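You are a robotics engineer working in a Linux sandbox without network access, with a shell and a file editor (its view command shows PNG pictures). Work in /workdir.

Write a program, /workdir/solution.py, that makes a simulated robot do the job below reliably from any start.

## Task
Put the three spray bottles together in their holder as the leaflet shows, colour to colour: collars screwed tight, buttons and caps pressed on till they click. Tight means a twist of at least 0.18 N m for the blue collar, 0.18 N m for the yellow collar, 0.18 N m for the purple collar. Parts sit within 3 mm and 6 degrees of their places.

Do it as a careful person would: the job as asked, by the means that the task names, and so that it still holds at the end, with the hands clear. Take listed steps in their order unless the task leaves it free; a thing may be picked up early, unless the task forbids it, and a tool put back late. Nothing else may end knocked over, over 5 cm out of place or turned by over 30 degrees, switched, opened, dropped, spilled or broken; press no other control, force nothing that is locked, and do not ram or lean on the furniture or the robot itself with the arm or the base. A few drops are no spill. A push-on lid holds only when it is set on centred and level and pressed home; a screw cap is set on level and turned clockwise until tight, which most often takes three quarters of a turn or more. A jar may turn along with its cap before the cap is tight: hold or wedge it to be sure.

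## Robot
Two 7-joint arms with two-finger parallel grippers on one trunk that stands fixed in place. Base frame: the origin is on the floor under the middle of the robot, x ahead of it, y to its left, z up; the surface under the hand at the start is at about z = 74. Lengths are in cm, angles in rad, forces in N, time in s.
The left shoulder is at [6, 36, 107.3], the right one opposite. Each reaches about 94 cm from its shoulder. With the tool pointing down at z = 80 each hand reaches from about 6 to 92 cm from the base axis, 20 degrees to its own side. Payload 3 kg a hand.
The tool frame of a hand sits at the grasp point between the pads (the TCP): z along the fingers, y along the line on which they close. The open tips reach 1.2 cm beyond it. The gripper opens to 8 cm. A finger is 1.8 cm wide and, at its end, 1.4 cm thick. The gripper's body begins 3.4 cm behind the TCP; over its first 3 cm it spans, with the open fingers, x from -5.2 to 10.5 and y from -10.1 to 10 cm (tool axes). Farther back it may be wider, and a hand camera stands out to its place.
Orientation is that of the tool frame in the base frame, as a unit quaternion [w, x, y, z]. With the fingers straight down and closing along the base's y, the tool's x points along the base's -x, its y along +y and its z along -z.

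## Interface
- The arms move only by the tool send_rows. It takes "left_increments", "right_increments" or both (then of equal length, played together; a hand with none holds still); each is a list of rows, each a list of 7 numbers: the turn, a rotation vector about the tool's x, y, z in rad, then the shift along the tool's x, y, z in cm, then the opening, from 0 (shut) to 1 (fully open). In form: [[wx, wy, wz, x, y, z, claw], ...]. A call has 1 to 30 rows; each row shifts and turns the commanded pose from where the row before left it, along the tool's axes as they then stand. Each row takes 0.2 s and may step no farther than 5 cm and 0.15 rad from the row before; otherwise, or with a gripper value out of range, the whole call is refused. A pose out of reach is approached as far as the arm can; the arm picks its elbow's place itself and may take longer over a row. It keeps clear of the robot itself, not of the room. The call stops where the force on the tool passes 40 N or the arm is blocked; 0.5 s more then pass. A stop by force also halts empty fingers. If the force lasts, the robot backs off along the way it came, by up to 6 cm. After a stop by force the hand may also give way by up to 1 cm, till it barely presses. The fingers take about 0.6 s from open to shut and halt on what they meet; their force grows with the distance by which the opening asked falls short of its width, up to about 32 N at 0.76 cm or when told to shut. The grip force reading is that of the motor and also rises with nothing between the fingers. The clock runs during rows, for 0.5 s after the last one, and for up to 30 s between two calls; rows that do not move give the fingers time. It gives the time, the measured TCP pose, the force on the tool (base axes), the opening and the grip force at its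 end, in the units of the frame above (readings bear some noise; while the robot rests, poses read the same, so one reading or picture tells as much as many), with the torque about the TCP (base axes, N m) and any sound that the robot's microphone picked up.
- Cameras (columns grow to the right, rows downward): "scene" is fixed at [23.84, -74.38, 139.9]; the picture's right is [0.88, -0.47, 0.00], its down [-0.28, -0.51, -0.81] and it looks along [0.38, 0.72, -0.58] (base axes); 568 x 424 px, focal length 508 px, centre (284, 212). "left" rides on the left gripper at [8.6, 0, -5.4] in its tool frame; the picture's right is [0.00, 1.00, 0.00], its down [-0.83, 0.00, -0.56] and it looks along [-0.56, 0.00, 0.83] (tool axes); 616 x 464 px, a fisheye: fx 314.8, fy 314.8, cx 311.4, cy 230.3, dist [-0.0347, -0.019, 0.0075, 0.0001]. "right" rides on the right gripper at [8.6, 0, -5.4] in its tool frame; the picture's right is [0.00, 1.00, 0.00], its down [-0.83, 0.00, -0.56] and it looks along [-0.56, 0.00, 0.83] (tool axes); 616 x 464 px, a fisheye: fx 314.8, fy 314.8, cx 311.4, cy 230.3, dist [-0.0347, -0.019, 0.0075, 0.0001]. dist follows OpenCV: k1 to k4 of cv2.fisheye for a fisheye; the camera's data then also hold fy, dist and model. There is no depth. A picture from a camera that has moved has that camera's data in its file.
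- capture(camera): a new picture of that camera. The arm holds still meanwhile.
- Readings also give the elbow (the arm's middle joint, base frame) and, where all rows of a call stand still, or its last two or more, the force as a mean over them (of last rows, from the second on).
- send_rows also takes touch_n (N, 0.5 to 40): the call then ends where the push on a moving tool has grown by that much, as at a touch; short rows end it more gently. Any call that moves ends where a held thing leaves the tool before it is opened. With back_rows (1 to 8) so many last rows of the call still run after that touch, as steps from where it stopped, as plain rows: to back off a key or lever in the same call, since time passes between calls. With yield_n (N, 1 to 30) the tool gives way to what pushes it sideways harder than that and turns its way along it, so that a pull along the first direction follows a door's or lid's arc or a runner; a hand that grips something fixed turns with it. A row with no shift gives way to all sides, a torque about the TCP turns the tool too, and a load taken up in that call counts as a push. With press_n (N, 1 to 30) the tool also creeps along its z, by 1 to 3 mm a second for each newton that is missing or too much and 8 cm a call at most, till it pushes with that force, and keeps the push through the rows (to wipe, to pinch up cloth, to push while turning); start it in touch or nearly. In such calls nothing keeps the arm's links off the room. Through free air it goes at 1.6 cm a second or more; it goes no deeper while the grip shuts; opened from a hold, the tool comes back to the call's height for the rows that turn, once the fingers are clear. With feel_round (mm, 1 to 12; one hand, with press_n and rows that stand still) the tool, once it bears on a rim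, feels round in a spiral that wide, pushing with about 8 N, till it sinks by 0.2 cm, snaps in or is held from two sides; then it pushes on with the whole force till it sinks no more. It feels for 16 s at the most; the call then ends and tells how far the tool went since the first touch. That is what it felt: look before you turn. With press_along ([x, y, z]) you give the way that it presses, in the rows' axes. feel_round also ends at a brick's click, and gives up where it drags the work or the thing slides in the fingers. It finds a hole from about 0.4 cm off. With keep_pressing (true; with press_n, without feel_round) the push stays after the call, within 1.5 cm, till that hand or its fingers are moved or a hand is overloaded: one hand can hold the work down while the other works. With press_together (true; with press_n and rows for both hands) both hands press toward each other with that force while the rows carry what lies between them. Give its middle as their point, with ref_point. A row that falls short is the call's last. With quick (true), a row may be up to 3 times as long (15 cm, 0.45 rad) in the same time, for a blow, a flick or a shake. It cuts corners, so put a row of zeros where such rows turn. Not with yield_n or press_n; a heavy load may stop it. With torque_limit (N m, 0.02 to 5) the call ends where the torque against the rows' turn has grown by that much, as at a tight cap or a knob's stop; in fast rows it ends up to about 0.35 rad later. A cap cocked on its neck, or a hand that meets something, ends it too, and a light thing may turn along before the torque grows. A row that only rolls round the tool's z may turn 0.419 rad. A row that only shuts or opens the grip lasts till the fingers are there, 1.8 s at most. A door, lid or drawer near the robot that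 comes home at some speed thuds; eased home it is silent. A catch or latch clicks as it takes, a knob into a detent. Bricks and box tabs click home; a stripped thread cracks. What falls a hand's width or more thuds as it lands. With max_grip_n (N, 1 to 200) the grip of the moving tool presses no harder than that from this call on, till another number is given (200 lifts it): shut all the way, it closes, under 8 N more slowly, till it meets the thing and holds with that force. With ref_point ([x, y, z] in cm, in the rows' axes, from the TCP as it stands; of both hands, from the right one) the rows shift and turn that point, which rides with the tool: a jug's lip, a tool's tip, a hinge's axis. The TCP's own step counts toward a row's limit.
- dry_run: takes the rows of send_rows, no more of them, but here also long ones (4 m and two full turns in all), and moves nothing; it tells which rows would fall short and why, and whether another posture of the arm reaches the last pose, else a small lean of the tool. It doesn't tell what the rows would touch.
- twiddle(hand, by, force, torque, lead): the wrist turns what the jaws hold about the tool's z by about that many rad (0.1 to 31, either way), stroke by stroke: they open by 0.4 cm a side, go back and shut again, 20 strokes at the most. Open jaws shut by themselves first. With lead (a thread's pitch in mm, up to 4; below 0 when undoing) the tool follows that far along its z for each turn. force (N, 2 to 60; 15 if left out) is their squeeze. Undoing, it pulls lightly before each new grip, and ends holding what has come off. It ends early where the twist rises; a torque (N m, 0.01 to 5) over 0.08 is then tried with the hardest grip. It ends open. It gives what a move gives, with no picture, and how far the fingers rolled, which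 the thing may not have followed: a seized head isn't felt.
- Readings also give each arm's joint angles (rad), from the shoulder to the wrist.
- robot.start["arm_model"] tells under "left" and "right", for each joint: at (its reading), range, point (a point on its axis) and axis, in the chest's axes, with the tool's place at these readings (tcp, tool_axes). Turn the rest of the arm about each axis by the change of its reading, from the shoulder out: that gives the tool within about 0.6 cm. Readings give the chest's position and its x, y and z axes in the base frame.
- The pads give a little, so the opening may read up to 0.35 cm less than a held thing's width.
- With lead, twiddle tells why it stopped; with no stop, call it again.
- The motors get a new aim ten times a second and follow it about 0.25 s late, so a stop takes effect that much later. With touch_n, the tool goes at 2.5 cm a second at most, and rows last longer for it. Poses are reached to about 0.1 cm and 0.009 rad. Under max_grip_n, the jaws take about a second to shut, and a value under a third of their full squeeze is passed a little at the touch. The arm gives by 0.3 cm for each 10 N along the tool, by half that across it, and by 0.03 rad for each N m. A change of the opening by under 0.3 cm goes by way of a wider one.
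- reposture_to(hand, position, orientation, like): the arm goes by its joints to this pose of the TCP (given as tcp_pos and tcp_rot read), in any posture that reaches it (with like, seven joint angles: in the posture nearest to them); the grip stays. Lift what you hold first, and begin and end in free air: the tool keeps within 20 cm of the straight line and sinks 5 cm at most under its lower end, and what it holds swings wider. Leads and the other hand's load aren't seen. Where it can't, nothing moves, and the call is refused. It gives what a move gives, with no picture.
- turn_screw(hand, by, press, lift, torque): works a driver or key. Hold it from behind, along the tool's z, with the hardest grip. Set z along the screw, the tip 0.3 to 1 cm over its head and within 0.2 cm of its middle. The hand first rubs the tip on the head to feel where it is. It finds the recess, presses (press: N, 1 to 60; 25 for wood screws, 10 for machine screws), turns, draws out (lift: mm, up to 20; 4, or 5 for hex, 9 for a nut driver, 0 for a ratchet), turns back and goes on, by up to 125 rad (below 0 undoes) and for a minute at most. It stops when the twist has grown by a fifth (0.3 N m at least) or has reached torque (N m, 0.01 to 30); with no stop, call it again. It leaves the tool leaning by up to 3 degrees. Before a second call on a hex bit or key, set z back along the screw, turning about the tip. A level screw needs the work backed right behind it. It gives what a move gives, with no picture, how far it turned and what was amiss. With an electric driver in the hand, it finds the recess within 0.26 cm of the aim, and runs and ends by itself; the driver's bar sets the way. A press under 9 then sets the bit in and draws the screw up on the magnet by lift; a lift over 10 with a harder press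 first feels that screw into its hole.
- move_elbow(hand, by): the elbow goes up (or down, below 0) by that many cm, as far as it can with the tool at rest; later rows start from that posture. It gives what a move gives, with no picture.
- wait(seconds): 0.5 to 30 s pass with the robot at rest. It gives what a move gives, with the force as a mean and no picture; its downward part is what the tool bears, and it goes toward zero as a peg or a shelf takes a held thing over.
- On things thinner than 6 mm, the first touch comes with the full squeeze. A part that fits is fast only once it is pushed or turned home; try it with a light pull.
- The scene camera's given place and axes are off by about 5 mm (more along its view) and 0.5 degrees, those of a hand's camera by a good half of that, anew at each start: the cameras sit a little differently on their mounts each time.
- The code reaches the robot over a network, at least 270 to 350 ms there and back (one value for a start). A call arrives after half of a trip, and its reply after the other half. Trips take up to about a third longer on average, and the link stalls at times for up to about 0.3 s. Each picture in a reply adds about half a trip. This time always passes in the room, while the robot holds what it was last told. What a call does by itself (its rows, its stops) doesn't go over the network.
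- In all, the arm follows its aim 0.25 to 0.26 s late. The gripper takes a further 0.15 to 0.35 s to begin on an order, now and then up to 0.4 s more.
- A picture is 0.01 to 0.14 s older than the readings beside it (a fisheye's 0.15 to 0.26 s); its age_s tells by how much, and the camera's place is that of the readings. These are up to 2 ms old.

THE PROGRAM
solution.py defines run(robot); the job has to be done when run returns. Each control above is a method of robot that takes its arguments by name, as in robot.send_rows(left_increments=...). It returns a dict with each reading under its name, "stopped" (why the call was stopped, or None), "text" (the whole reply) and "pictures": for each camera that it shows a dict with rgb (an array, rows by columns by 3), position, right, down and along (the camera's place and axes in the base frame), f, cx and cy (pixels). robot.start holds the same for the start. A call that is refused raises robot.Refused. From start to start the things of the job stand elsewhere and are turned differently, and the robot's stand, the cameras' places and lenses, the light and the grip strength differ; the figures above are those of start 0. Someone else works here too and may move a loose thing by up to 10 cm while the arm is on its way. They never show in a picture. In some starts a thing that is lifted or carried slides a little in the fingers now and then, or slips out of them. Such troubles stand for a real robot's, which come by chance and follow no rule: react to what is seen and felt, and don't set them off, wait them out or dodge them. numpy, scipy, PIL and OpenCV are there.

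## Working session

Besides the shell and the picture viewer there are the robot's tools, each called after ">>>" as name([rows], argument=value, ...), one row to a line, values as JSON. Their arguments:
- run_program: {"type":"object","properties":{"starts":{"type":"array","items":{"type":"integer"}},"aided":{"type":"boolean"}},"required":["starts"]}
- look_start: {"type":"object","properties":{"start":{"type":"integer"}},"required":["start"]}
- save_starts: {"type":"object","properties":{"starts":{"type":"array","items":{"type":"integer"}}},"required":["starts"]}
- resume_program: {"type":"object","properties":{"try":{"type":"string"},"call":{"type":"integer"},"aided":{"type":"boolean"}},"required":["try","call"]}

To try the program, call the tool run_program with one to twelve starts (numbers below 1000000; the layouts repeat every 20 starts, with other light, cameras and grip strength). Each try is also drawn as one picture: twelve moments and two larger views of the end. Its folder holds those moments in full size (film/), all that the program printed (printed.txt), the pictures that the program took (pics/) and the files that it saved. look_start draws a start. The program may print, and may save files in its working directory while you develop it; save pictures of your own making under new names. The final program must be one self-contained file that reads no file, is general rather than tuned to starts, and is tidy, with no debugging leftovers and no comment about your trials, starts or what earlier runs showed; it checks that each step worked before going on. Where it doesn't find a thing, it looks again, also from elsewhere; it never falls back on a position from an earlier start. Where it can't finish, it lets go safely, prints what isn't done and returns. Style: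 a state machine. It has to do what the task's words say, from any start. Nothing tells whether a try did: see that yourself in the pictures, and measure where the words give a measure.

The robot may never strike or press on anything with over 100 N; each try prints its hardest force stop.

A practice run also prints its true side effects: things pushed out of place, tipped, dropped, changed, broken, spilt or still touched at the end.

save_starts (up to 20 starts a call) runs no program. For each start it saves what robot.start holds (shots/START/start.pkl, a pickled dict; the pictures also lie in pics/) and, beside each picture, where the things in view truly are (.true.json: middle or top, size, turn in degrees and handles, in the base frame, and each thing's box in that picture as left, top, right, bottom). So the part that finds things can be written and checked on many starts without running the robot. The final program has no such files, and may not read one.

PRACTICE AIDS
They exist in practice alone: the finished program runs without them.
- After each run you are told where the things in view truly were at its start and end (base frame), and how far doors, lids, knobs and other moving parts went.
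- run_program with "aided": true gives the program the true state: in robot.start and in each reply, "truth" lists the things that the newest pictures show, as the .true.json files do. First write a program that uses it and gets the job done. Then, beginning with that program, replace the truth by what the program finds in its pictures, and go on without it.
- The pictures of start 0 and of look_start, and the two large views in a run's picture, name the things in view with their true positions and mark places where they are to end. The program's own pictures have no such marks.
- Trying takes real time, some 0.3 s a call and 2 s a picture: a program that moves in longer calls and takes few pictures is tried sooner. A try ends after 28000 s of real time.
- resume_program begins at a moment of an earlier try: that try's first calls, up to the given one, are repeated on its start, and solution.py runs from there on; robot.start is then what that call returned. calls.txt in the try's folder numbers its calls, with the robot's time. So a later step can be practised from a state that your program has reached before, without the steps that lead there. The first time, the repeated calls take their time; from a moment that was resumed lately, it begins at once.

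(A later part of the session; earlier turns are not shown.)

>>> run_program(starts=[101,108,110,111,112,113,114,115,116,117,118,119], aided=true)

```text
start 101: the program ran to its end; ended at 1008 s after 441 calls; force stops 0; side effects: none; picture: runs/025_start101/film.png
truly, at the start (base frame, cm): blue bottle middle [55.6, -8.8, 78.6], turned 0.0 degrees; spray pump middle [41.7, -34.7, 80.9], turned -72.0 degrees; yellow bottle middle [36.7, 4.8, 78.6], turned -111.0 degrees; spray pump middle [43.5, -39.9, 80.9], turned -72.0 degrees; purple bottle middle [49.2, 19.4, 78.6], turned -157.0 degrees; spray pump middle [45.2, -45.2, 80.9], turned -72.0 degrees; blue collar middle [56.2, 4.5, 75.1], turned 23.0 degrees; spray button middle [60.1, -35.5, 74.7], turned 35.0 degrees; blue cap middle [29.7, -31.0, 75.8], turned -148.0 degrees; yellow collar middle [37.5, 35.7, 75.1], turned -18.0 degrees; spray button middle [32.1, -24.8, 74.7], turned 11.0 degrees; yellow cap middle [31.4, -15.1, 75.8], turned -158.0 degrees; purple collar middle [41.0, 22.1, 75.1], turned 137.0 degrees; spray button middle [52.9, -23.5, 74.7], turned -12.0 degrees; purple cap middle [27.5, 1.0, 75.8], turned 120.0 degrees; spray leaflet middle [73.4, -10.6, 87.3], turned -86.0 degrees
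truly, at the end (base frame, cm): blue bottle middle [43.8, 1.5, 79.4], turned -92.0 degrees; yellow bottle middle [43.8, -7.0, 79.4], turned -1.0 degrees; purple bottle middle [43.8, -15.5, 79.4], turned 180.0 degrees; blue collar middle [43.8, 1.5, 83.9], turned 85.0 degrees; blue cap middle [43.8, 1.5, 86.4], turned -121.0 degrees; yellow collar middle [43.8, -7.0, 83.9], turned -68.0 degrees; yellow cap middle [43.8, -7.0, 86.4], turned -158.0 degrees; purple collar middle [43.8, -15.6, 83.9], turned 87.0 degrees; purple cap middle [43.8, -15.6, 86.4], turned -161.0 degrees; pump stand middle [43.4, -39.8, 78.8], turned -72.0 degrees
grasp: the yellow collar was not between the fingers
all three bottles are put together

start 108: the program ran to its end; ended at 976 s after 421 calls; force stops 0; side effects: none; picture: runs/025_start108/film.png
truly, at the start (base frame, cm): blue bottle middle [59.3, -8.1, 78.6], turned 99.0 degrees; spray pump middle [52.5, -24.4, 80.9], turned -112.0 degrees; yellow bottle middle [60.0, 5.2, 78.6], turned 129.0 degrees; spray pump middle [50.4, -29.5, 80.9], turned -112.0 degrees; purple bottle middle [47.8, 25.9, 78.6], turned 10.0 degrees; spray pump middle [48.4, -34.7, 80.9], turned -112.0 degrees; blue collar middle [37.1, -4.6, 75.1], turned -63.0 degrees; spray button middle [37.4, -30.3, 74.7], turned -37.0 degrees; blue cap middle [39.2, -38.1, 75.8], turned -23.0 degrees; yellow collar middle [29.2, -5.1, 75.1], turned -166.0 degrees; spray button middle [57.9, -14.9, 74.7], turned -24.0 degrees; yellow cap middle [29.7, -39.4, 75.8], turned 123.0 degrees; purple collar middle [33.3, 5.2, 75.1], turned -110.0 degrees; spray button middle [38.5, -21.2, 74.7], turned -163.0 degrees; purple cap middle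 [38.9, -13.3, 75.8], turned -101.0 degrees; pump stand middle [50.4, -29.5, 78.8], turned -112.0 degrees
truly, at the end (base frame, cm): blue bottle middle [48.8, 6.5, 79.4], turned 89.0 degrees; yellow bottle middle [48.8, -2.0, 79.4], turned -180.0 degrees; spray pump middle [48.8, -2.0, 81.2], turned -78.0 degrees; purple bottle middle [48.8, -10.5, 79.4], turned -2.0 degrees; spray pump middle [48.8, -10.4, 81.2], turned -93.0 degrees; blue collar middle [48.8, 6.5, 83.9], turned 89.0 degrees; spray button middle [48.8, -10.4, 86.6], turned -58.0 degrees; blue cap middle [48.8, 6.5, 86.4], turned 55.0 degrees; yellow collar middle [48.8, -2.0, 83.9], turned 138.0 degrees; yellow cap middle [48.8, -2.0, 86.4], turned 178.0 degrees; purple collar middle [48.8, -10.5, 83.9], turned -35.0 degrees; spray button middle [48.8, -2.0, 86.6], turned -150.0 degrees; purple cap middle [48.8, -10.5, 86.4], turned -101.0 degrees; blue sock peg middle [56.4, 59.1, 78.8], turned -90.0 degrees; blue sock peg middle [56.4, 63.7, 78.8], turned -90.0 degrees; dryer arm middle [42.7, 65.4, 75.9], turned -90.0 degrees
carry: the blue collar has left the fingers
approach: the button is not where it was seen
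not done: cap of the yellow bottle: it clicked, but is not seen in its place

start 110: the program ran to its end; ended at 925 s after 374 calls; force stops 0; side effects: none; picture: runs/025_start110/film.png
truly, at the start (base frame, cm): blue bottle middle [57.7, 22.5, 78.6], turned 95.0 degrees; spray pump middle [57.6, -27.3, 80.9], turned -87.0 degrees; yellow bottle middle [66.3, 33.9, 78.6], turned 79.0 degrees; spray pump middle [57.9, -32.8, 80.9], turned -87.0 degrees; purple bottle middle [45.2, 47.4, 78.6], turned -13.0 degrees; spray pump middle [58.2, -38.3, 80.9], turned -87.0 degrees; blue collar middle [32.3, 9.6, 75.1], turned -7.0 degrees; blue cap middle [43.5, -2.4, 75.8], turned -24.0 degrees; yellow collar middle [42.7, 23.2, 75.1], turned 105.0 degrees; spray button middle [60.2, -12.7, 74.7], turned -80.0 degrees; yellow cap middle [44.0, -19.4, 75.8], turned 112.0 degrees; purple collar middle [48.5, 34.9, 75.1], turned 162.0 degrees; spray button middle [56.8, -17.0, 74.7], turned -146.0 degrees; purple cap middle [67.1, -35.7, 75.8], turned -139.0 degrees; spray leaflet middle [75.6, -0.3, 87.3], turned -95.0 degrees; blue sock peg middle [56.4, 59.1, 78.8], turned -90.0 degrees
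truly, at the end (base frame, cm): blue bottle middle [48.8, 6.5, 79.4], turned 88.0 degrees; spray pump middle [48.8, 6.5, 81.2], turned -52.0 degrees; yellow bottle middle [48.8, -2.0, 79.4], turned -2.0 degrees; spray pump middle [48.8, -2.0, 81.2], turned -57.0 degrees; purple bottle middle [48.8, -10.5, 79.4], turned -91.0 degrees; spray pump middle [48.8, -10.5, 81.2], turned -57.0 degrees; blue collar middle [48.8, 6.5, 83.9], turned -124.0 degrees; blue cap middle [48.8, 6.5, 86.4], turned 12.0 degrees; yellow collar middle [48.8, -2.0, 83.9], turned 67.0 degrees; spray button middle [48.8, -2.0, 86.6], turned -154.0 degrees; yellow cap middle [48.8, -2.0, 86.4], turned 124.0 degrees; purple collar middle [48.8, -10.5, 83.9], turned 108.0 degrees; spray button middle [48.8, -10.5, 86.6], turned -142.0 degrees; purple cap middle [48.8, -10.5, 86.4], turned 74.0 degrees; blue sock peg middle [56.4, 59.1, 78.8], turned -90.0 degrees; blue sock peg middle [56.4, 63.7, 78.8], turned -90.0 degrees
all three bottles are put together

start 111: the program ran to its end; ended at 1217 s after 476 calls; force stops 0; side effects: none; picture: runs/025_start111/film.png
truly, at the start (base frame, cm): blue bottle middle [51.5, 29.0, 78.6], turned -145.0 degrees; spray pump middle [49.1, -29.9, 80.9], turned -115.0 degrees; yellow bottle middle [43.5, 13.9, 78.6], turned 138.0 degrees; spray pump middle [46.8, -34.9, 80.9], turned -115.0 degrees; purple bottle middle [34.1, 13.1, 78.6], turned 48.0 degrees; spray pump middle [44.4, -39.9, 80.9], turned -115.0 degrees; blue collar middle [41.0, 22.4, 75.1], turned -21.0 degrees; spray button middle [55.3, 5.7, 74.7], turned -50.0 degrees; blue cap middle [57.8, -20.0, 75.8], turned 4.0 degrees; yellow collar middle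 [67.4, 11.7, 75.1], turned -27.0 degrees; spray button middle [32.5, -3.9, 74.7], turned 67.0 degrees; yellow cap middle [34.7, -14.4, 75.8], turned -154.0 degrees; purple collar middle [38.9, 38.7, 75.1], turned 44.0 degrees; spray button middle [53.5, -4.6, 74.7], turned -95.0 degrees; purple cap middle [68.1, -13.9, 75.8], turned -53.0 degrees; blue sock peg middle [56.4, 59.1, 78.8], turned -90.0 degrees
truly, at the end (base frame, cm): blue bottle middle [48.8, 6.5, 79.4], turned -91.0 degrees; yellow bottle middle [48.7, -1.9, 79.4], turned 90.0 degrees; purple bottle middle [48.8, -10.5, 79.4], turned -2.0 degrees; spray pump middle [48.7, -10.5, 81.2], turned -88.0 degrees; blue collar middle [48.8, 6.5, 83.9], turned -48.0 degrees; spray button middle [48.7, -10.5, 86.6], turned 71.0 degrees; blue cap middle [48.8, 6.5, 86.4], turned 48.0 degrees; yellow collar middle [48.7, -1.9, 83.9], turned -48.0 degrees; yellow cap middle [48.7, -1.9, 86.4], turned -75.0 degrees; purple collar middle [48.8, -10.5, 83.9], turned -18.0 degrees; purple cap middle [48.8, -10.5, 86.4], turned -45.0 degrees; pump stand middle [46.8, -34.9, 78.8], turned -115.0 degrees; peg stand middle [58.8, 66.0, 77.4], turned -90.0 degrees
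carry: the blue bottle has left the fingers
carry: the button has left the fingers
all three bottles are put together

start 112: the program ran to its end; ended at 1152 s after 443 calls; force stops 0; side effects: none; picture: runs/025_start112/film.png
truly, at the start (base frame, cm): blue bottle middle [41.8, 3.5, 78.6], turned 70.0 degrees; spray pump middle [53.9, -30.0, 80.9], turned -87.0 degrees; yellow bottle middle [58.2, 11.5, 78.6], turned -130.0 degrees; spray pump middle [54.2, -35.5, 80.9], turned -87.0 degrees; purple bottle middle [37.6, 26.4, 78.6], turned 57.0 degrees; spray pump middle [54.5, -41.0, 80.9], turned -87.0 degrees; blue collar middle [54.4, -4.1, 75.1], turned 161.0 degrees; spray button middle [41.2, -17.9, 74.7], turned 88.0 degrees; blue cap middle [58.6, -20.3, 75.8], turned 110.0 degrees; yellow collar middle [38.6, 18.9, 75.1], turned -152.0 degrees; spray button middle [42.3, -43.8, 74.7], turned -79.0 degrees; yellow cap middle [45.2, -29.7, 75.8], turned 161.0 degrees; purple collar middle [34.5, -13.2, 75.1], turned 74.0 degrees; spray button middle [32.0, -31.6, 74.7], turned 99.0 degrees; purple cap middle [40.9, -37.7, 75.8], turned -165.0 degrees; pump stand middle [54.2, -35.5, 78.8], turned -87.0 degrees
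truly, at the end (base frame, cm): blue bottle middle [48.8, 1.5, 79.4], turned 90.0 degrees; spray pump middle [48.7, 1.5, 81.2], turned -57.0 degrees; yellow bottle middle [48.8, -7.0, 79.4], turned -92.0 degrees; spray pump middle [48.8, -7.0, 81.2], turned -60.0 degrees; purple bottle middle [48.8, -15.5, 79.4], turned 90.0 degrees; spray pump middle [48.8, -15.5, 81.2], turned -67.0 degrees; blue collar middle [48.8, 1.5, 83.9], turned -177.0 degrees; spray button middle [48.8, -7.0, 86.6], turned 33.0 degrees; blue cap middle [48.8, 1.5, 86.4], turned 83.0 degrees; yellow collar middle [48.8, -7.0, 83.9], turned 170.0 degrees; spray button middle [48.7, 1.5, 86.6], turned -81.0 degrees; yellow cap middle [48.8, -7.0, 86.4], turned -158.0 degrees; purple collar middle [48.8, -15.5, 83.9], turned 111.0 degrees; spray button middle [48.8, -15.5, 86.6], turned 127.0 degrees; purple cap middle [48.8, -15.5, 86.4], turned -147.0 degrees; blue sock peg middle [56.4, 54.1, 78.8], turned -90.0 degrees
carry: the purple bottle has left the fingers
all three bottles are put together

start 113: the program ran to its end; ended at 933 s after 388 calls; force stops 0; side effects: none; picture: runs/025_start113/film.png
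truly, at the start (base frame, cm): blue bottle middle [58.6, 36.7, 78.6], turned 85.0 degrees; spray pump middle [66.2, -28.1, 80.9], turned -70.0 degrees; yellow bottle middle [82.0, 16.1, 78.6], turned -49.0 degrees; spray pump middle [68.0, -33.3, 80.9], turned -70.0 degrees; purple bottle middle [60.6, 25.4, 78.6], turned -2.0 degrees; spray pump middle [69.9, -38.5, 80.9], turned -70.0 degrees; blue collar middle [40.2, 15.5, 75.1], turned -95.0 degrees; spray button middle [43.1, -33.0, 74.7], turned 16.0 degrees; blue cap middle [36.5, -21.3, 75.8], turned -40.0 degrees; yellow collar middle [45.2, 0.3, 75.1], turned 172.0 degrees; spray button middle [43.5, -38.5, 74.7], turned 105.0 degrees; yellow cap middle [56.5, -38.2, 75.8], turned 103.0 degrees; purple collar middle [67.1, 4.3, 75.1], turned 102.0 degrees; spray button middle [47.9, -12.1, 74.7], turned -93.0 degrees; purple cap middle [46.8, 7.4, 75.8], turned 41.0 degrees; pump stand middle [68.0, -33.3, 78.8], turned -70.0 degrees
truly, at the end (base frame, cm): blue bottle middle [53.8, 1.5, 79.4], turned 88.0 degrees; spray pump middle [53.8, -7.1, 81.2], turned -47.0 degrees; yellow bottle middle [53.8, -7.0, 79.4], turned -92.0 degrees; purple bottle middle [53.8, -15.5, 79.4], turned -91.0 degrees; spray pump middle [53.8, -15.4, 81.2], turned -58.0 degrees; blue collar middle [53.8, 1.5, 83.9], turned 171.0 degrees; spray button middle [53.8, -7.1, 86.6], turned 38.0 degrees; blue cap middle [53.8, 1.5, 86.4], turned 175.0 degrees; yellow collar middle [53.8, -7.0, 83.9], turned -171.0 degrees; yellow cap middle [53.8, -7.0, 86.4], turned 126.0 degrees; purple collar middle [53.8, -15.5, 83.9], turned 76.0 degrees; spray button middle [53.8, -15.4, 86.6], turned -137.0 degrees; purple cap middle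 [53.8, -15.5, 86.4], turned 78.0 degrees; dryer arm middle [42.9, 60.4, 75.9], turned -90.0 degrees; dryer arm middle [38.1, 60.4, 75.9], turned -90.0 degrees; dryer arm middle [47.7, 60.4, 75.9], turned -90.0 degrees
all three bottles are put together

start 114: the program ran to its end; ended at 867 s after 349 calls; force stops 0; side effects: none; picture: runs/025_start114/film.png
truly, at the start (base frame, cm): blue bottle middle [47.6, 25.8, 78.6], turned 138.0 degrees; spray pump middle [60.1, -19.1, 80.9], turned -109.0 degrees; yellow bottle middle [28.7, 11.4, 78.6], turned -128.0 degrees; spray pump middle [58.3, -24.3, 80.9], turned -109.0 degrees; purple bottle middle [51.2, 5.1, 78.6], turned -114.0 degrees; spray pump middle [56.5, -29.5, 80.9], turned -109.0 degrees; blue collar middle [62.7, 4.3, 75.1], turned -161.0 degrees; spray button middle [59.2, -9.9, 74.7], turned 135.0 degrees; blue cap middle [34.8, -25.4, 75.8], turned -44.0 degrees; yellow collar middle [33.2, 32.2, 75.1], turned 2.0 degrees; spray button middle [33.2, -11.3, 74.7], turned -13.0 degrees; yellow cap middle [27.6, -25.4, 75.8], turned 29.0 degrees; purple collar middle [35.1, -3.4, 75.1], turned 62.0 degrees; spray button middle [35.0, -16.5, 74.7], turned 4.0 degrees; purple cap middle [53.3, -4.0, 75.8], turned -161.0 degrees; pump stand middle [58.3, -24.3, 78.8], turned -109.0 degrees
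truly, at the end (base frame, cm): blue bottle middle [43.8, 11.5, 79.4], turned 89.0 degrees; yellow bottle middle [43.8, 3.0, 79.4], turned 178.0 degrees; purple bottle middle [43.8, -5.5, 79.4], turned 179.0 degrees; blue collar middle [43.8, 11.5, 83.9], turned -154.0 degrees; blue cap middle [43.8, 11.5, 86.4], turned -11.0 degrees; yellow collar middle [43.8, 3.0, 83.9], turned -44.0 degrees; yellow cap middle [43.8, 3.0, 86.4], turned 120.0 degrees; purple collar middle [43.8, -5.5, 83.9], turned 0.0 degrees; purple cap middle [43.8, -5.5, 86.4], turned -59.0 degrees; blue sock peg middle [51.4, 64.1, 78.8], turned -90.0 degrees; yellow sock peg middle [56.2, 64.1, 78.8], turned -90.0 degrees; blue sock peg middle [51.4, 68.7, 78.8], turned -90.0 degrees; yellow sock peg middle [56.2, 68.7, 78.8], turned -90.0 degrees; dryer arm middle [42.5, 70.4, 75.9], turned -90.0 degrees; dryer arm middle [37.7, 70.4, 75.9], turned -90.0 degrees; yellow sock peg middle [51.4, 73.3, 78.8], turned -90.0 degrees
all three bottles are put together

start 115: the program ran to its end; ended at 965 s after 398 calls; force stops 0; side effects: none; picture: runs/025_start115/film.png
truly, at the start (base frame, cm): blue bottle middle [47.5, 18.2, 78.6], turned -134.0 degrees; spray pump middle [64.4, -40.3, 80.9], turned -84.0 degrees; yellow bottle middle [72.6, -7.8, 78.6], turned 78.0 degrees; spray pump middle [65.0, -45.7, 80.9], turned -84.0 degrees; purple bottle middle [53.4, 7.0, 78.6], turned -163.0 degrees; spray pump middle [65.6, -51.2, 80.9], turned -84.0 degrees; blue collar middle [48.2, -5.9, 75.1], turned -104.0 degrees; spray button middle [53.0, 0.0, 74.7], turned 94.0 degrees; blue cap middle [54.7, -54.3, 75.8], turned -36.0 degrees; yellow collar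 middle [73.0, 5.4, 75.1], turned 61.0 degrees; spray button middle [49.7, -16.1, 74.7], turned 102.0 degrees; yellow cap middle [48.8, -33.7, 75.8], turned 83.0 degrees; purple collar middle [61.5, 20.3, 75.1], turned 12.0 degrees; spray button middle [74.4, -21.1, 74.7], turned 65.0 degrees; purple cap middle [50.3, -28.1, 75.8], turned -93.0 degrees; pump stand middle [65.0, -45.7, 78.8], turned -84.0 degrees
truly, at the end (base frame, cm): blue bottle middle [58.8, -3.5, 79.4], turned -91.0 degrees; yellow bottle middle [58.8, -12.0, 79.4], turned 90.0 degrees; spray pump middle [58.8, -11.9, 81.2], turned -57.0 degrees; purple bottle middle [58.8, -20.5, 79.4], turned 179.0 degrees; spray pump middle [58.9, -20.6, 81.2], turned -64.0 degrees; blue collar middle [58.8, -3.5, 83.9], turned -95.0 degrees; spray button middle [58.8, -11.9, 86.6], turned 129.0 degrees; blue cap middle [58.8, -3.5, 86.4], turned -8.0 degrees; yellow collar middle [58.8, -12.0, 83.9], turned 33.0 degrees; spray button middle [58.9, -20.6, 86.6], turned 41.0 degrees; yellow cap middle [58.8, -12.0, 86.4], turned 83.0 degrees; purple collar middle [58.8, -20.5, 83.9], turned -26.0 degrees; purple cap middle [58.8, -20.5, 86.4], turned -82.0 degrees; pump stand middle [65.0, -45.8, 78.8], turned -84.0 degrees; peg stand middle [68.8, 56.0, 77.4], turned -90.0 degrees
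grasp: the button was not between the fingers
all three bottles are put together

start 116: the program ran to its end; ended at 990 s after 388 calls; force stops 0; side effects: none; picture: runs/025_start116/film.png
truly, at the start (base frame, cm): blue bottle middle [39.1, 35.8, 78.6], turned 2.0 degrees; spray pump middle [41.8, -21.2, 80.9], turned -60.0 degrees; yellow bottle middle [47.0, 30.6, 78.6], turned 49.0 degrees; spray pump middle [44.5, -25.9, 80.9], turned -60.0 degrees; purple bottle middle [32.7, 23.5, 78.6], turned 106.0 degrees; spray pump middle [47.3, -30.7, 80.9], turned -60.0 degrees; blue collar middle [33.0, 13.4, 75.1], turned -89.0 degrees; spray button middle [39.0, -4.9, 74.7], turned 30.0 degrees; blue cap middle [64.3, -36.1, 75.8], turned -4.0 degrees; yellow collar middle [35.1, 43.7, 75.1], turned 71.0 degrees; spray button middle [37.7, 14.1, 74.7], turned -3.0 degrees; yellow cap middle [72.1, -18.2, 75.8], turned -150.0 degrees; purple collar middle [51.9, 45.1, 75.1], turned 79.0 degrees; spray button middle [33.0, 7.1, 74.7], turned 36.0 degrees; purple cap middle [58.6, -21.1, 75.8], turned 81.0 degrees; spray leaflet middle [69.7, 14.2, 87.3], turned -101.0 degrees
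truly, at the end (base frame, cm): blue bottle middle [43.8, 11.5, 79.4], turned -1.0 degrees; spray pump middle [43.7, 11.6, 81.2], turned -35.0 degrees; yellow bottle middle [43.7, 2.9, 79.4], turned 0.0 degrees; spray pump middle [43.8, 2.9, 81.2], turned -35.0 degrees; purple bottle middle [43.8, -5.5, 79.4], turned 89.0 degrees; spray pump middle [43.7, -5.5, 81.2], turned -31.0 degrees; blue collar middle [43.8, 11.5, 83.9], turned -69.0 degrees; spray button middle [43.8, 2.9, 86.6], turned 89.0 degrees; blue cap middle [43.8, 11.5, 86.4], turned 123.0 degrees; yellow collar middle [43.7, 2.9, 83.9], turned 1.0 degrees; spray button middle [43.7, -5.5, 86.6], turned -137.0 degrees; yellow cap middle [43.7, 2.9, 86.4], turned -139.0 degrees; purple collar middle [43.8, -5.5, 83.9], turned 20.0 degrees; spray button middle [43.7, 11.6, 86.6], turned 24.0 degrees; purple cap middle [43.8, -5.5, 86.4], turned 73.0 degrees; blue sock peg middle [51.4, 64.1, 78.8], turned -90.0 degrees
all three bottles are put together

start 117: the program ran to its end; ended at 958 s after 386 calls; force stops 0; side effects: none; picture: runs/025_start117/film.png
truly, at the start (base frame, cm): blue bottle middle [58.9, 23.9, 78.6], turned 38.0 degrees; spray pump middle [70.0, -25.7, 80.9], turned -91.0 degrees; yellow bottle middle [66.6, 14.6, 78.6], turned -104.0 degrees; spray pump middle [69.9, -31.2, 80.9], turned -91.0 degrees; purple bottle middle [66.8, 22.8, 78.6], turned 126.0 degrees; spray pump middle [69.8, -36.7, 80.9], turned -91.0 degrees; blue collar middle [65.2, -6.2, 75.1], turned -151.0 degrees; spray button middle [72.1, -15.6, 74.7], turned -165.0 degrees; blue cap middle [72.1, -6.9, 75.8], turned 84.0 degrees; yellow collar middle [53.0, -2.1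, 75.1], turned 67.0 degrees; spray button middle [48.4, -14.5, 74.7], turned 112.0 degrees; yellow cap middle [54.4, -31.9, 75.8], turned -21.0 degrees; purple collar middle [78.4, 35.8, 75.1], turned 52.0 degrees; spray button middle [43.0, -12.1, 74.7], turned 131.0 degrees; purple cap middle [64.8, -17.0, 75.8], turned 23.0 degrees; pump stand middle [69.9, -31.2, 78.8], turned -91.0 degrees
truly, at the end (base frame, cm): blue bottle middle [58.8, 6.5, 79.4], turned 0.0 degrees; spray pump middle [58.8, -2.0, 81.2], turned -66.0 degrees; yellow bottle middle [58.8, -2.0, 79.4], turned -90.0 degrees; spray pump middle [58.9, 6.6, 81.2], turned -47.0 degrees; purple bottle middle [58.8, -10.5, 79.4], turned 88.0 degrees; blue collar middle [58.8, 6.5, 83.9], turned -109.0 degrees; spray button middle [58.8, -10.6, 86.6], turned -64.0 degrees; blue cap middle [58.8, 6.5, 86.4], turned 96.0 degrees; yellow collar middle [58.8, -2.0, 83.9], turned -69.0 degrees; spray button middle [58.9, 6.6, 86.6], turned 91.0 degrees; yellow cap middle [58.8, -2.0, 86.4], turned 2.0 degrees; purple collar middle [58.8, -10.5, 83.9], turned -9.0 degrees; spray button middle [58.8, -2.0, 86.6], turned -127.0 degrees; purple cap middle [58.8, -10.5, 86.4], turned -22.0 degrees; arm rest middle [50.3, 65.0, 75.2], turned -90.0 degrees; dryer arm middle [57.5, 65.4, 75.9], turned -90.0 degrees
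all three bottles are put together

start 118: the program ran to its end; ended at 914 s after 371 calls; force stops 0; side effects: none; picture: runs/025_start118/film.png
truly, at the start (base frame, cm): blue bottle middle [55.1, 51.9, 78.6], turned -138.0 degrees; spray pump middle [53.1, -18.1, 80.9], turned -85.0 degrees; yellow bottle middle [56.9, 44.4, 78.6], turned 126.0 degrees; spray pump middle [53.6, -23.6, 80.9], turned -85.0 degrees; purple bottle middle [64.4, 24.0, 78.6], turned -97.0 degrees; spray pump middle [54.0, -29.1, 80.9], turned -85.0 degrees; blue collar middle [69.3, 7.1, 75.1], turned -24.0 degrees; spray button middle [64.1, -14.2, 74.7], turned -67.0 degrees; blue cap middle [40.3, -29.5, 75.8], turned -39.0 degrees; yellow collar middle [37.9, 30.8, 75.1], turned 130.0 degrees; spray button middle [49.0, -37.8, 74.7], turned -133.0 degrees; yellow cap middle [60.3, -2.3, 75.8], turned 126.0 degrees; purple collar middle [48.4, 19.7, 75.1], turned 48.0 degrees; spray button middle [70.2, 0.7, 74.7], turned 138.0 degrees; purple cap middle [39.0, -19.9, 75.8], turned 60.0 degrees; spray leaflet middle [87.4, 5.9, 87.3], turned -91.0 degrees
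truly, at the end (base frame, cm): blue bottle middle [53.8, 11.5, 79.4], turned -180.0 degrees; spray pump middle [53.8, 11.5, 81.2], turned -66.0 degrees; yellow bottle middle [53.9, 3.0, 79.4], turned 0.0 degrees; spray pump middle [53.8, -5.5, 81.2], turned -67.0 degrees; purple bottle middle [53.8, -5.5, 79.4], turned -180.0 degrees; spray pump middle [53.9, 3.0, 81.2], turned -53.0 degrees; blue collar middle [53.8, 11.5, 83.9], turned -38.0 degrees; blue cap middle [53.8, 11.5, 86.4], turned -32.0 degrees; yellow collar middle [53.9, 3.0, 83.9], turned -88.0 degrees; spray button middle [53.8, -5.5, 86.6], turned 0.0 degrees; yellow cap middle [53.9, 3.0, 86.4], turned -8.0 degrees; purple collar middle [53.8, -5.5, 83.9], turned 13.0 degrees; spray button middle [53.8, 11.5, 86.6], turned 140.0 degrees; purple cap middle [53.8, -5.5, 86.4], turned -34.0 degrees; blue sock peg middle [61.4, 64.1, 78.8], turned -90.0 degrees; dryer arm middle [52.5, 70.5, 75.9], turned -90.0 degrees
all three bottles are put together

start 119: the program ran to its end; ended at 1294 s after 494 calls; force stops 1, the hardest at 44 N; side effects: none; picture: runs/025_start119/film.png
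truly, at the start (base frame, cm): blue bottle middle [50.0, -2.5, 78.6], turned -94.0 degrees; spray pump middle [54.7, -16.5, 80.9], turned -73.0 degrees; yellow bottle middle [33.2, -3.1, 78.6], turned -138.0 degrees; spray pump middle [56.3, -21.7, 80.9], turned -73.0 degrees; purple bottle middle [41.0, 39.4, 78.6], turned 82.0 degrees; spray pump middle [57.9, -27.0, 80.9], turned -73.0 degrees; blue collar middle [55.4, 4.3, 75.1], turned -118.0 degrees; spray button middle [31.5, -35.6, 74.7], turned 166.0 degrees; blue cap middle [35.8, -12.7, 75.8], turned 158.0 degrees; yellow collar middle [35.7, 25.7, 75.1], turned 162.0 degrees; spray button middle [35.7, -34.5, 74.7], turned 54.0 degrees; yellow cap middle [37.9, 5.2, 75.8], turned 1.0 degrees; purple collar middle [31.8, 5.7, 75.1], turned -11.0 degrees; spray button middle [49.6, -9.2, 74.7], turned 49.0 degrees; purple cap middle [45.1, -24.8, 75.8], turned -140.0 degrees; pump stand middle [56.3, -21.7, 78.8], turned -73.0 degrees
truly, at the end (base frame, cm): blue bottle middle [43.8, 6.5, 79.4], turned -91.0 degrees; yellow bottle middle [43.8, -2.0, 79.4], turned -91.0 degrees; spray pump middle [43.8, -10.5, 81.2], turned -60.0 degrees; purple bottle middle [43.8, -10.5, 79.4], turned -2.0 degrees; spray pump middle [43.8, -2.0, 81.2], turned -47.0 degrees; blue collar middle [43.8, 6.5, 83.9], turned 145.0 degrees; spray button middle [43.8, -2.0, 86.6], turned -148.0 degrees; blue cap middle [43.8, 6.5, 86.4], turned 125.0 degrees; yellow collar middle [43.8, -2.0, 83.9], turned 137.0 degrees; yellow cap middle [43.8, -2.0, 86.4], turned 12.0 degrees; purple collar middle [43.8, -10.5, 83.9], turned -16.0 degrees; spray button middle [49.6, -9.2, 74.7], turned 49.0 degrees; purple cap middle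 [45.1, -24.8, 75.8], turned -140.0 degrees; dryer arm middle [37.7, 65.4, 75.9], turned -90.0 degrees; dryer arm middle [32.9, 65.4, 75.9], turned -90.0 degrees; peg stand middle [53.8, 66.0, 77.4], turned -90.0 degrees
there is no room to grasp the button
look: the arm was stopped on its way
not done: button of the purple bottle: none was found that could be grasped; cap of the purple bottle
```

```bash
cd /workdir; ls; ls dev dev/src; wc dev/src/*; cat dev/build.sh; cat dev/src/a_geometry.py
```

```text
dev
pics
runs
shots
solution.py
start0
dev:
ba0.py
base.py
base2.py
build.sh
data.py
dims.py
drops.py
ed.py
exp.py
fitb.py
fitr.py
lg.py
mont.py
scatter.py
scenes.py
sol.py
src
src_v1
src_v2
src_v3
t_acc.py
t_bad.py
t_fall.py
t_survey.py
trace.py
tv.sh
vis0.py
x1.py

dev/src:
a_geometry.py
b_vision.py
c_arm.py
d_plan.py
e_job.py
  358  1754 14284 dev/src/a_geometry.py
  574  3870 30607 dev/src/b_vision.py
  204  1077  9392 dev/src/c_arm.py
  327  2117 17296 dev/src/d_plan.py
  484  2371 22129 dev/src/e_job.py
 1947 11189 93708 total
#!/bin/bash
# build.sh [tail]  -> solution.py
cd /workdir; cat dev/src/[a-z]_*.py > dev/sol.py; cp dev/sol.py solution.py
for t in "$@"; do cat dev/$t.py >> solution.py; done
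"""Puts three spray bottles together in their holder, as the leaflet shows.

The hand cameras map the table and are calibrated on the holder. A state machine (class Job)
then takes the parts in the leaflet's order: bottles, pumps, collars, buttons, caps.
Lengths are in cm, angles in rad, forces in N, torques in N m.
"""
import itertools
import math
from collections import Counter
from dataclasses import dataclass, field, replace
from enum import Enum, auto
from functools import cached_property

import cv2
import numpy as np
from scipy import ndimage, optimize
from scipy.spatial.transform import Rotation

TABLE = 74.0
UP = np.array([0.0, 0.0, 1.0])
COLOURS = ("blue", "yellow", "purple")


# ---------------------------------------------------------------- geometry

def turned(vector):
    return Rotation.from_rotvec(vector).as_matrix()


def spun(angle):
    cos, sin = math.cos(angle), math.sin(angle)
    return np.array([[cos, -sin, 0.0], [sin, cos, 0.0], [0.0, 0.0, 1.0]])


def heading(rot):
    return math.atan2(rot[1, 0], rot[0, 0])


def wrapped(angle, period=2 * math.pi):
    return (angle + period / 2) % period - period / 2


def unit(vectors):
    return vectors / (np.linalg.norm(vectors, axis=-1, keepdims=True) + 1e-12)


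def lattice(*axes):
    return np.stack(np.meshgrid(*axes, indexing="ij"), axis=-1)


def spread(reach, step):
    count = int(round(reach / step))
    return step * np.arange(-count, count + 1)


def line(start, end, count):
    """Points along a straight edge, each followed by the edge's direction."""
    start, end = np.array(start, float), np.array(end, float)
    points = start + np.linspace(0.1, 0.9, count)[:, None] * (end - start)
    return np.hstack([points, np.tile(unit(end - start), (count, 1))])


def circle(radius, height):
    """Points along a level circle, each followed by the circle's direction."""
    angles = np.linspace(0, 2 * math.pi, max(12, int(24 * radius)), endpoint=False)
    cos, sin, one = np.cos(angles), np.sin(angles), np.ones_like(angles)
    return np.column_stack([radius * cos, radius * sin, height * one, -sin, cos, 0 * one])


def grazing(eye, radius):
    """The two bearings at which an upright cylinder is grazed by the sight from eye."""
    half = math.acos(min(1.0, radius / max(math.hypot(eye[0], eye[1]), 1e-6)))
    return [math.atan2(eye[1], eye[0]) + sign * half for sign in (-1, 1)]


def placed(edges, pos, rot):
    return np.hstack([edges[:, :3] @ rot.T + pos, edges[:, 3:] @ rot.T])


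@dataclass(eq=False)
class Box:
    """A box whose edges along its own z may be rounded."""
    centre: np.ndarray
    rot: np.ndarray
    half: np.ndarray
    rounding: float = 0.0

    @staticmethod
    def spanning(x, y, z, rounding=0.0):
        limits = np.array([x, y, z], float)
        return Box(limits.mean(1), np.eye(3), np.ptp(limits, axis=1) / 2, rounding)

    @cached_property
    def extent(self):
        return np.abs(self.rot) @ self.half

    def placed(self, pos, rot):
        return Box(pos + rot @ self.centre, rot @ self.rot, self.half, self.rounding)

    def gap(self, points):
        """Distance of the points from the box, below zero inside it."""
        beyond = np.abs((points - self.centre) @ self.rot) - self.half
        x, y, z = beyond[..., 0] + self.rounding, beyond[..., 1] + self.rounding, beyond[..., 2]
        side = np.hypot(x.clip(0), y.clip(0)) + np.maximum(x, y).clip(None, 0) - self.rounding
        return np.hypot(side.clip(0), z.clip(0)) + np.maximum(side, z).clip(None, 0)

    def covers(self, eye, points):
        origin = (eye - self.centre) @ self.rot
        rays = (points - eye) @ self.rot + 1e-9
        one, other = (-self.half - origin) / rays, (self.half - origin) / rays
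        enter, leave = np.minimum(one, other).max(-1), np.maximum(one, other).min(-1)
        return (enter < leave) & (enter < 0.995) & (leave > 0)

    def skin(self, step):
        """Points all over the surface."""
        grid = lattice(*[np.linspace(-h, h, int(2 * h / step) + 2) for h in self.half])
        points = grid[(np.abs(grid) > self.half - 1e-6).any(-1)]
        core = np.clip(points[:, :2], self.rounding - self.half[:2], self.half[:2] - self.rounding)
        corner = points[:, :2] - core
        length = np.linalg.norm(corner, axis=1, keepdims=True) + 1e-9
        points[:, :2] = core + corner * np.minimum(1, self.rounding / length)
        return points @ self.rot.T + self.centre


# ---------------------------------------------------------------- the things of the job

@dataclass(frozen=True)
class Shape:
    """A part standing upright; heights count from the face that it rests on."""
    tiers: tuple        # stacked cylinders: radius, bottom, top
    rims: tuple         # circles that show as edges: radius, height
    width: float        # between the fingers
    grip: float         # height of the grasp point
    seat: float         # height above the pocket's floor when it is home
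    entry: float        # how much higher it is when it first reaches round or into what takes it
    snug: float         # how much higher it is when the fit gets close
    thread: float = 0.0  # how much higher it rests before it is screwed down
    lying_tilt: float = math.pi / 2

    @property
    def bottom(self):
        return min(tier[1] for tier in self.tiers)

    @property
    def top(self):
        return max(tier[2] for tier in self.tiers)

    @property
    def radius(self):
        return max(tier[0] for tier in self.tiers)


SHAPES = {
    "bottle": Shape(((2.06, 0, 6.6), (1.13, 6.6, 9.24)), ((1.125, 9.24), (0.695, 9.24)),
                    width=4.2, grip=6.2, seat=0.0, entry=2.4, snug=2.4),
    "pump": Shape(((0.2, -8.2, -2.4), (0.57, -2.0, 0), (1.15, 0, 0.2), (0.64, 0.2, 1.72),
                   (0.24, 1.72, 2.55)), ((1.14, 0.2), (0.58, 1.8), (0.19, 2.58)),
                  width=1.26, grip=1.6, seat=9.2, entry=8.2, snug=2.4, lying_tilt=1.455),
    "collar": Shape(((1.76, 0, 1.6), (1.11, 1.6, 2.27)),
                    ((1.75, 0.06), (1.25, 0), (1.715, 1.68), (1.12, 2.27), (0.7, 2.27)),
                    width=3.45, grip=1.5, seat=8.0, entry=3.75, snug=1.7, thread=0.6),
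    "button": Shape(((0.75, 0, 1.45),), ((0.755, 0), (0.735, 1.455)),
                    width=1.47, grip=1.4, seat=11.03, entry=0.8, snug=0.8),
    "cap": Shape(((1.54, 0, 3.6),), ((1.55, 0), (1.46, 3.67)),
                 width=3.1, grip=2.6, seat=9.7, entry=2.8, snug=0.7),
}
BOTTLE_CORNER, BOTTLE_HEEL = 0.58, 0.28
LABEL_FACE, LABEL_HALF, LABEL_BOTTOM, LABEL_TOP = 2.11, 1.41, 3.53, 6.17


@dataclass(eq=False)
class Part:
    kind: str
    colour: str
    pos: np.ndarray
    rot: np.ndarray = field(default_factory=lambda: np.eye(3))

    def __str__(self):
        return self.kind if self.colour == "white" else f"{self.colour} {self.kind}"

    @property
    def name(self):
        return self.kind, self.colour

    @property
    def shape(self):
        return SHAPES[self.kind]

    @property
    def tilt(self):
        return math.acos(min(1.0, max(-1.0, self.rot[2, 2])))

    @property
    def lying(self):
        return abs(self.rot[2, 2]) < 0.985

    @property
    def middle(self):
        return self.at((self.shape.top + max(0.0, self.shape.bottom)) / 2)

    @property
    def lowest(self):
        return min(self.at(height)[2] - radius * math.sin(self.tilt)
                   for radius, *ends in self.shape.tiers for height in ends)

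    def at(self, height):
        return self.pos + height * self.rot[:, 2]

    def is_at(self, other):
        return np.linalg.norm(self.middle - other.middle) < 1.3

    def posed(self, rot):
        """The part in another orientation, with its middle where it is."""
        turned_part = replace(self, rot=rot)
        return replace(turned_part, pos=self.pos + self.middle - turned_part.middle)

    def boxes(self):
        return [Box.spanning((-r, r), (-r, r), (bottom, top), BOTTLE_CORNER if r > 2 else r)
                .placed(self.pos, self.rot) for r, bottom, top in self.shape.tiers]

    def covers(self, eye, points, margin=0.06):
        start, ray = (points - self.pos) @ self.rot, (eye - points) @ self.rot + 1e-9
        nearest = -(start * ray)[..., :2].sum(-1) / (ray * ray)[..., :2].sum(-1)
        hidden = np.zeros(points.shape[:-1], bool)
        for radius, bottom, top in self.shape.tiers:
            one = (bottom - margin - start[..., 2]) / ray[..., 2]
            other = (top + margin - start[..., 2]) / ray[..., 2]
            enter, leave = np.minimum(one, other).clip(0), np.maximum(one, other).clip(None, 1)
            closest = start + np.clip(nearest, enter, leave)[..., None] * ray
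            inside = np.hypot(closest[..., 0], closest[..., 1]) < radius + margin
            hidden |= (enter < leave) & inside
        if self.kind == "bottle" and margin > 0:
            hidden |= self.boxes()[0].covers(eye, points)
        return hidden

    def outline(self, eye):
        """The edges that the part shows to an eye."""
        local = (eye - self.pos) @ self.rot
        edges = [circle(*rim) for rim in self.shape.rims]
        if self.kind == "bottle":
            edges += self._flat_sides(local)
        else:
            for radius, bottom, top in self.shape.tiers:
                for bearing in grazing(local, radius) if top - bottom > 0.5 else ():
                    x, y = radius * math.cos(bearing), radius * math.sin(bearing)
                    edges.append(line((x, y, bottom), (x, y, top), 3 + int(2 * (top - bottom))))
        edges = placed(np.vstack(edges), self.pos, self.rot)
        return edges[~self.covers(eye, edges[:, :3], -0.03)]

    def _flat_sides(self, eye):
        face = self.shape.radius
        core = face - BOTTLE_CORNER
        label = [(LABEL_FACE, y * LABEL_HALF, z)
                 for y, z in ((-1, LABEL_BOTTOM), (1, LABEL_BOTTOM), (1, LABEL_TOP), (-1, LABEL_TOP))]
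        edges = []
        for quarter in range(4):
            rot = spun(quarter * math.pi / 2)
            local, side = eye @ rot, []
            if local[0] - face > 0.2 * np.linalg.norm(local):
                side += [line(label[i - 1], label[i], 6) for i in range(4)]
                side.append(line((face, -core, BOTTLE_HEEL), (face, core, BOTTLE_HEEL), 6))
            for bearing in grazing(local - core, BOTTLE_CORNER):
                if bearing % (2 * math.pi) < math.pi / 2:
                    x, y = core + BOTTLE_CORNER * np.array([math.cos(bearing), math.sin(bearing)])
                    side.append(line((x, y, 0), (x, y, LABEL_BOTTOM), 8))
            edges += [placed(edge, 0.0, rot) for edge in side]
        return edges


@dataclass(eq=False)
class Holder:
    """Its origin is the middle of its top; x points away from the coloured strips."""
    pos: np.ndarray
    rot: np.ndarray
    HEIGHT, FLOOR, POCKET, STRIP = 3.19, 0.8, 2.17, (-3.6, -2.5, 3.0)
    SPACING = {"blue": 8.5, "yellow": 0.0, "purple": -8.5}

    def pocket(self, colour):
        return self.pos + self.rot @ [0, self.SPACING[colour], self.FLOOR - self.HEIGHT]

    def boxes(self):
        return [Box.spanning((-3.75, 3.75), (-13, 13), (-self.HEIGHT, 0)).placed(self.pos, self.rot),
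                Box.spanning((-1.2, 1.2), (-15.2, 15.2), (-self.HEIGHT, 0.5 - self.HEIGHT))
                .placed(self.pos, self.rot)]

    def covers(self, eye, points):
        return self.boxes()[0].covers(eye, points)

    def outline(self, eye):
        half, (front, back, end), edges = self.POCKET, self.STRIP, []
        for y in self.SPACING.values():
            rim = [(-half, y - half, 0), (half, y - half, 0), (half, y + half, 0), (-half, y + half, 0)]
            edges += [line(rim[i - 1], rim[i], 8) for i in range(4)]
            edges.append(line((back, y - end, 0), (back, y + end, 0), 10))
            edges += [line((front, y + s * end, 0), (back, y + s * end, 0), 3) for s in (-1, 1)]
        return placed(np.vstack(edges), self.pos, self.rot)


@dataclass(eq=False)
class Stand:
    """The pumps' stand; its origin is the middle of its top, its slots lie along y."""
    pos: np.ndarray
    rot: np.ndarray
    HEIGHT, SLOTS = 9.7, (-5.5, 0.0, 5.5)

    def boxes(self):
        return [Box.spanning((-w, w), (-9.1, 9.1), (-self.HEIGHT, top)).placed(self.pos, self.rot)
                for w, top in ((2.85, 0), (4.1, 1.2 - self.HEIGHT))]

    def covers(self, eye, points):
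        return self.boxes()[0].covers(eye, points)


@dataclass(eq=False)
class Leaflet:
    """Its origin is the middle of the edge that it stands on; it leans back along x."""
    pos: np.ndarray
    rot: np.ndarray
    HALF, LENGTH, LEAN = 21.0, 30.5, 0.5

    def boxes(self):
        sheet = Box.spanning((0, 14), (-self.HALF - 0.5, self.HALF + 0.5), (0, self.LENGTH))
        foot = Box.spanning((0, 18), (-self.HALF - 0.5, self.HALF + 0.5), (0, 0.5))
        return [sheet.placed(self.pos, self.rot @ turned([0, self.LEAN, 0])), foot.placed(self.pos, self.rot)]

    def covers(self, eye, points):
        return self.boxes()[0].covers(eye, points)


def carried(part, pos, rot):
    """A part given in a frame, seen from outside that frame."""
    return replace(part, pos=pos + rot @ part.pos, rot=rot @ part.rot)


def within(part, pos, rot):
    """A part as seen from a frame."""
    return replace(part, pos=rot.T @ (part.pos - pos), rot=rot.T @ part.rot)


def boxes_of(things):
    return [box for thing in things for box in thing.boxes()]


def finger_boxes(opening):
    """The fingers in the tool frame."""
    half = opening / 2
    return [Box.spanning((-x, x), (sign * half, sign * (half + thick)), z) for sign in (-1, 1)
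            for x, thick, z in ((0.9, 1.4, (-0.6, 1.2)), (1.1, 2.6, (-3.4, -0.6)))]


TABLE_TOP = Box.spanning((0, 150), (-150, 150), (TABLE - 20, TABLE))
PALM = [Box.spanning((-2.2, 2.2), (-10.2, 10.2), (-10.5, -3.4), 1.2),
        Box.spanning((-3.2, 3.2), (-5.0, 5.0), (-10.5, -4.0), 1.5)]
MOUNTS = [Box.spanning((-5.2, 0.0), (-2.0, 2.0), (-8.5, -4.3)),
          Box(np.array([8.75, 0.0, -5.6]), turned([0, -0.594, 0]), np.array([1.3, 1.5, 1.25])),
          Box.spanning((2.5, 8.0), (-0.8, 0.8), (-10.0, -5.5)),
          Box.spanning((-4.6, 4.6), (-4.6, 4.6), (-25.0, -10.0), 4.6),
          Box.spanning((-4.2, 4.2), (-9.2, 9.2), (-15.5, -10.5), 1.0)]
```

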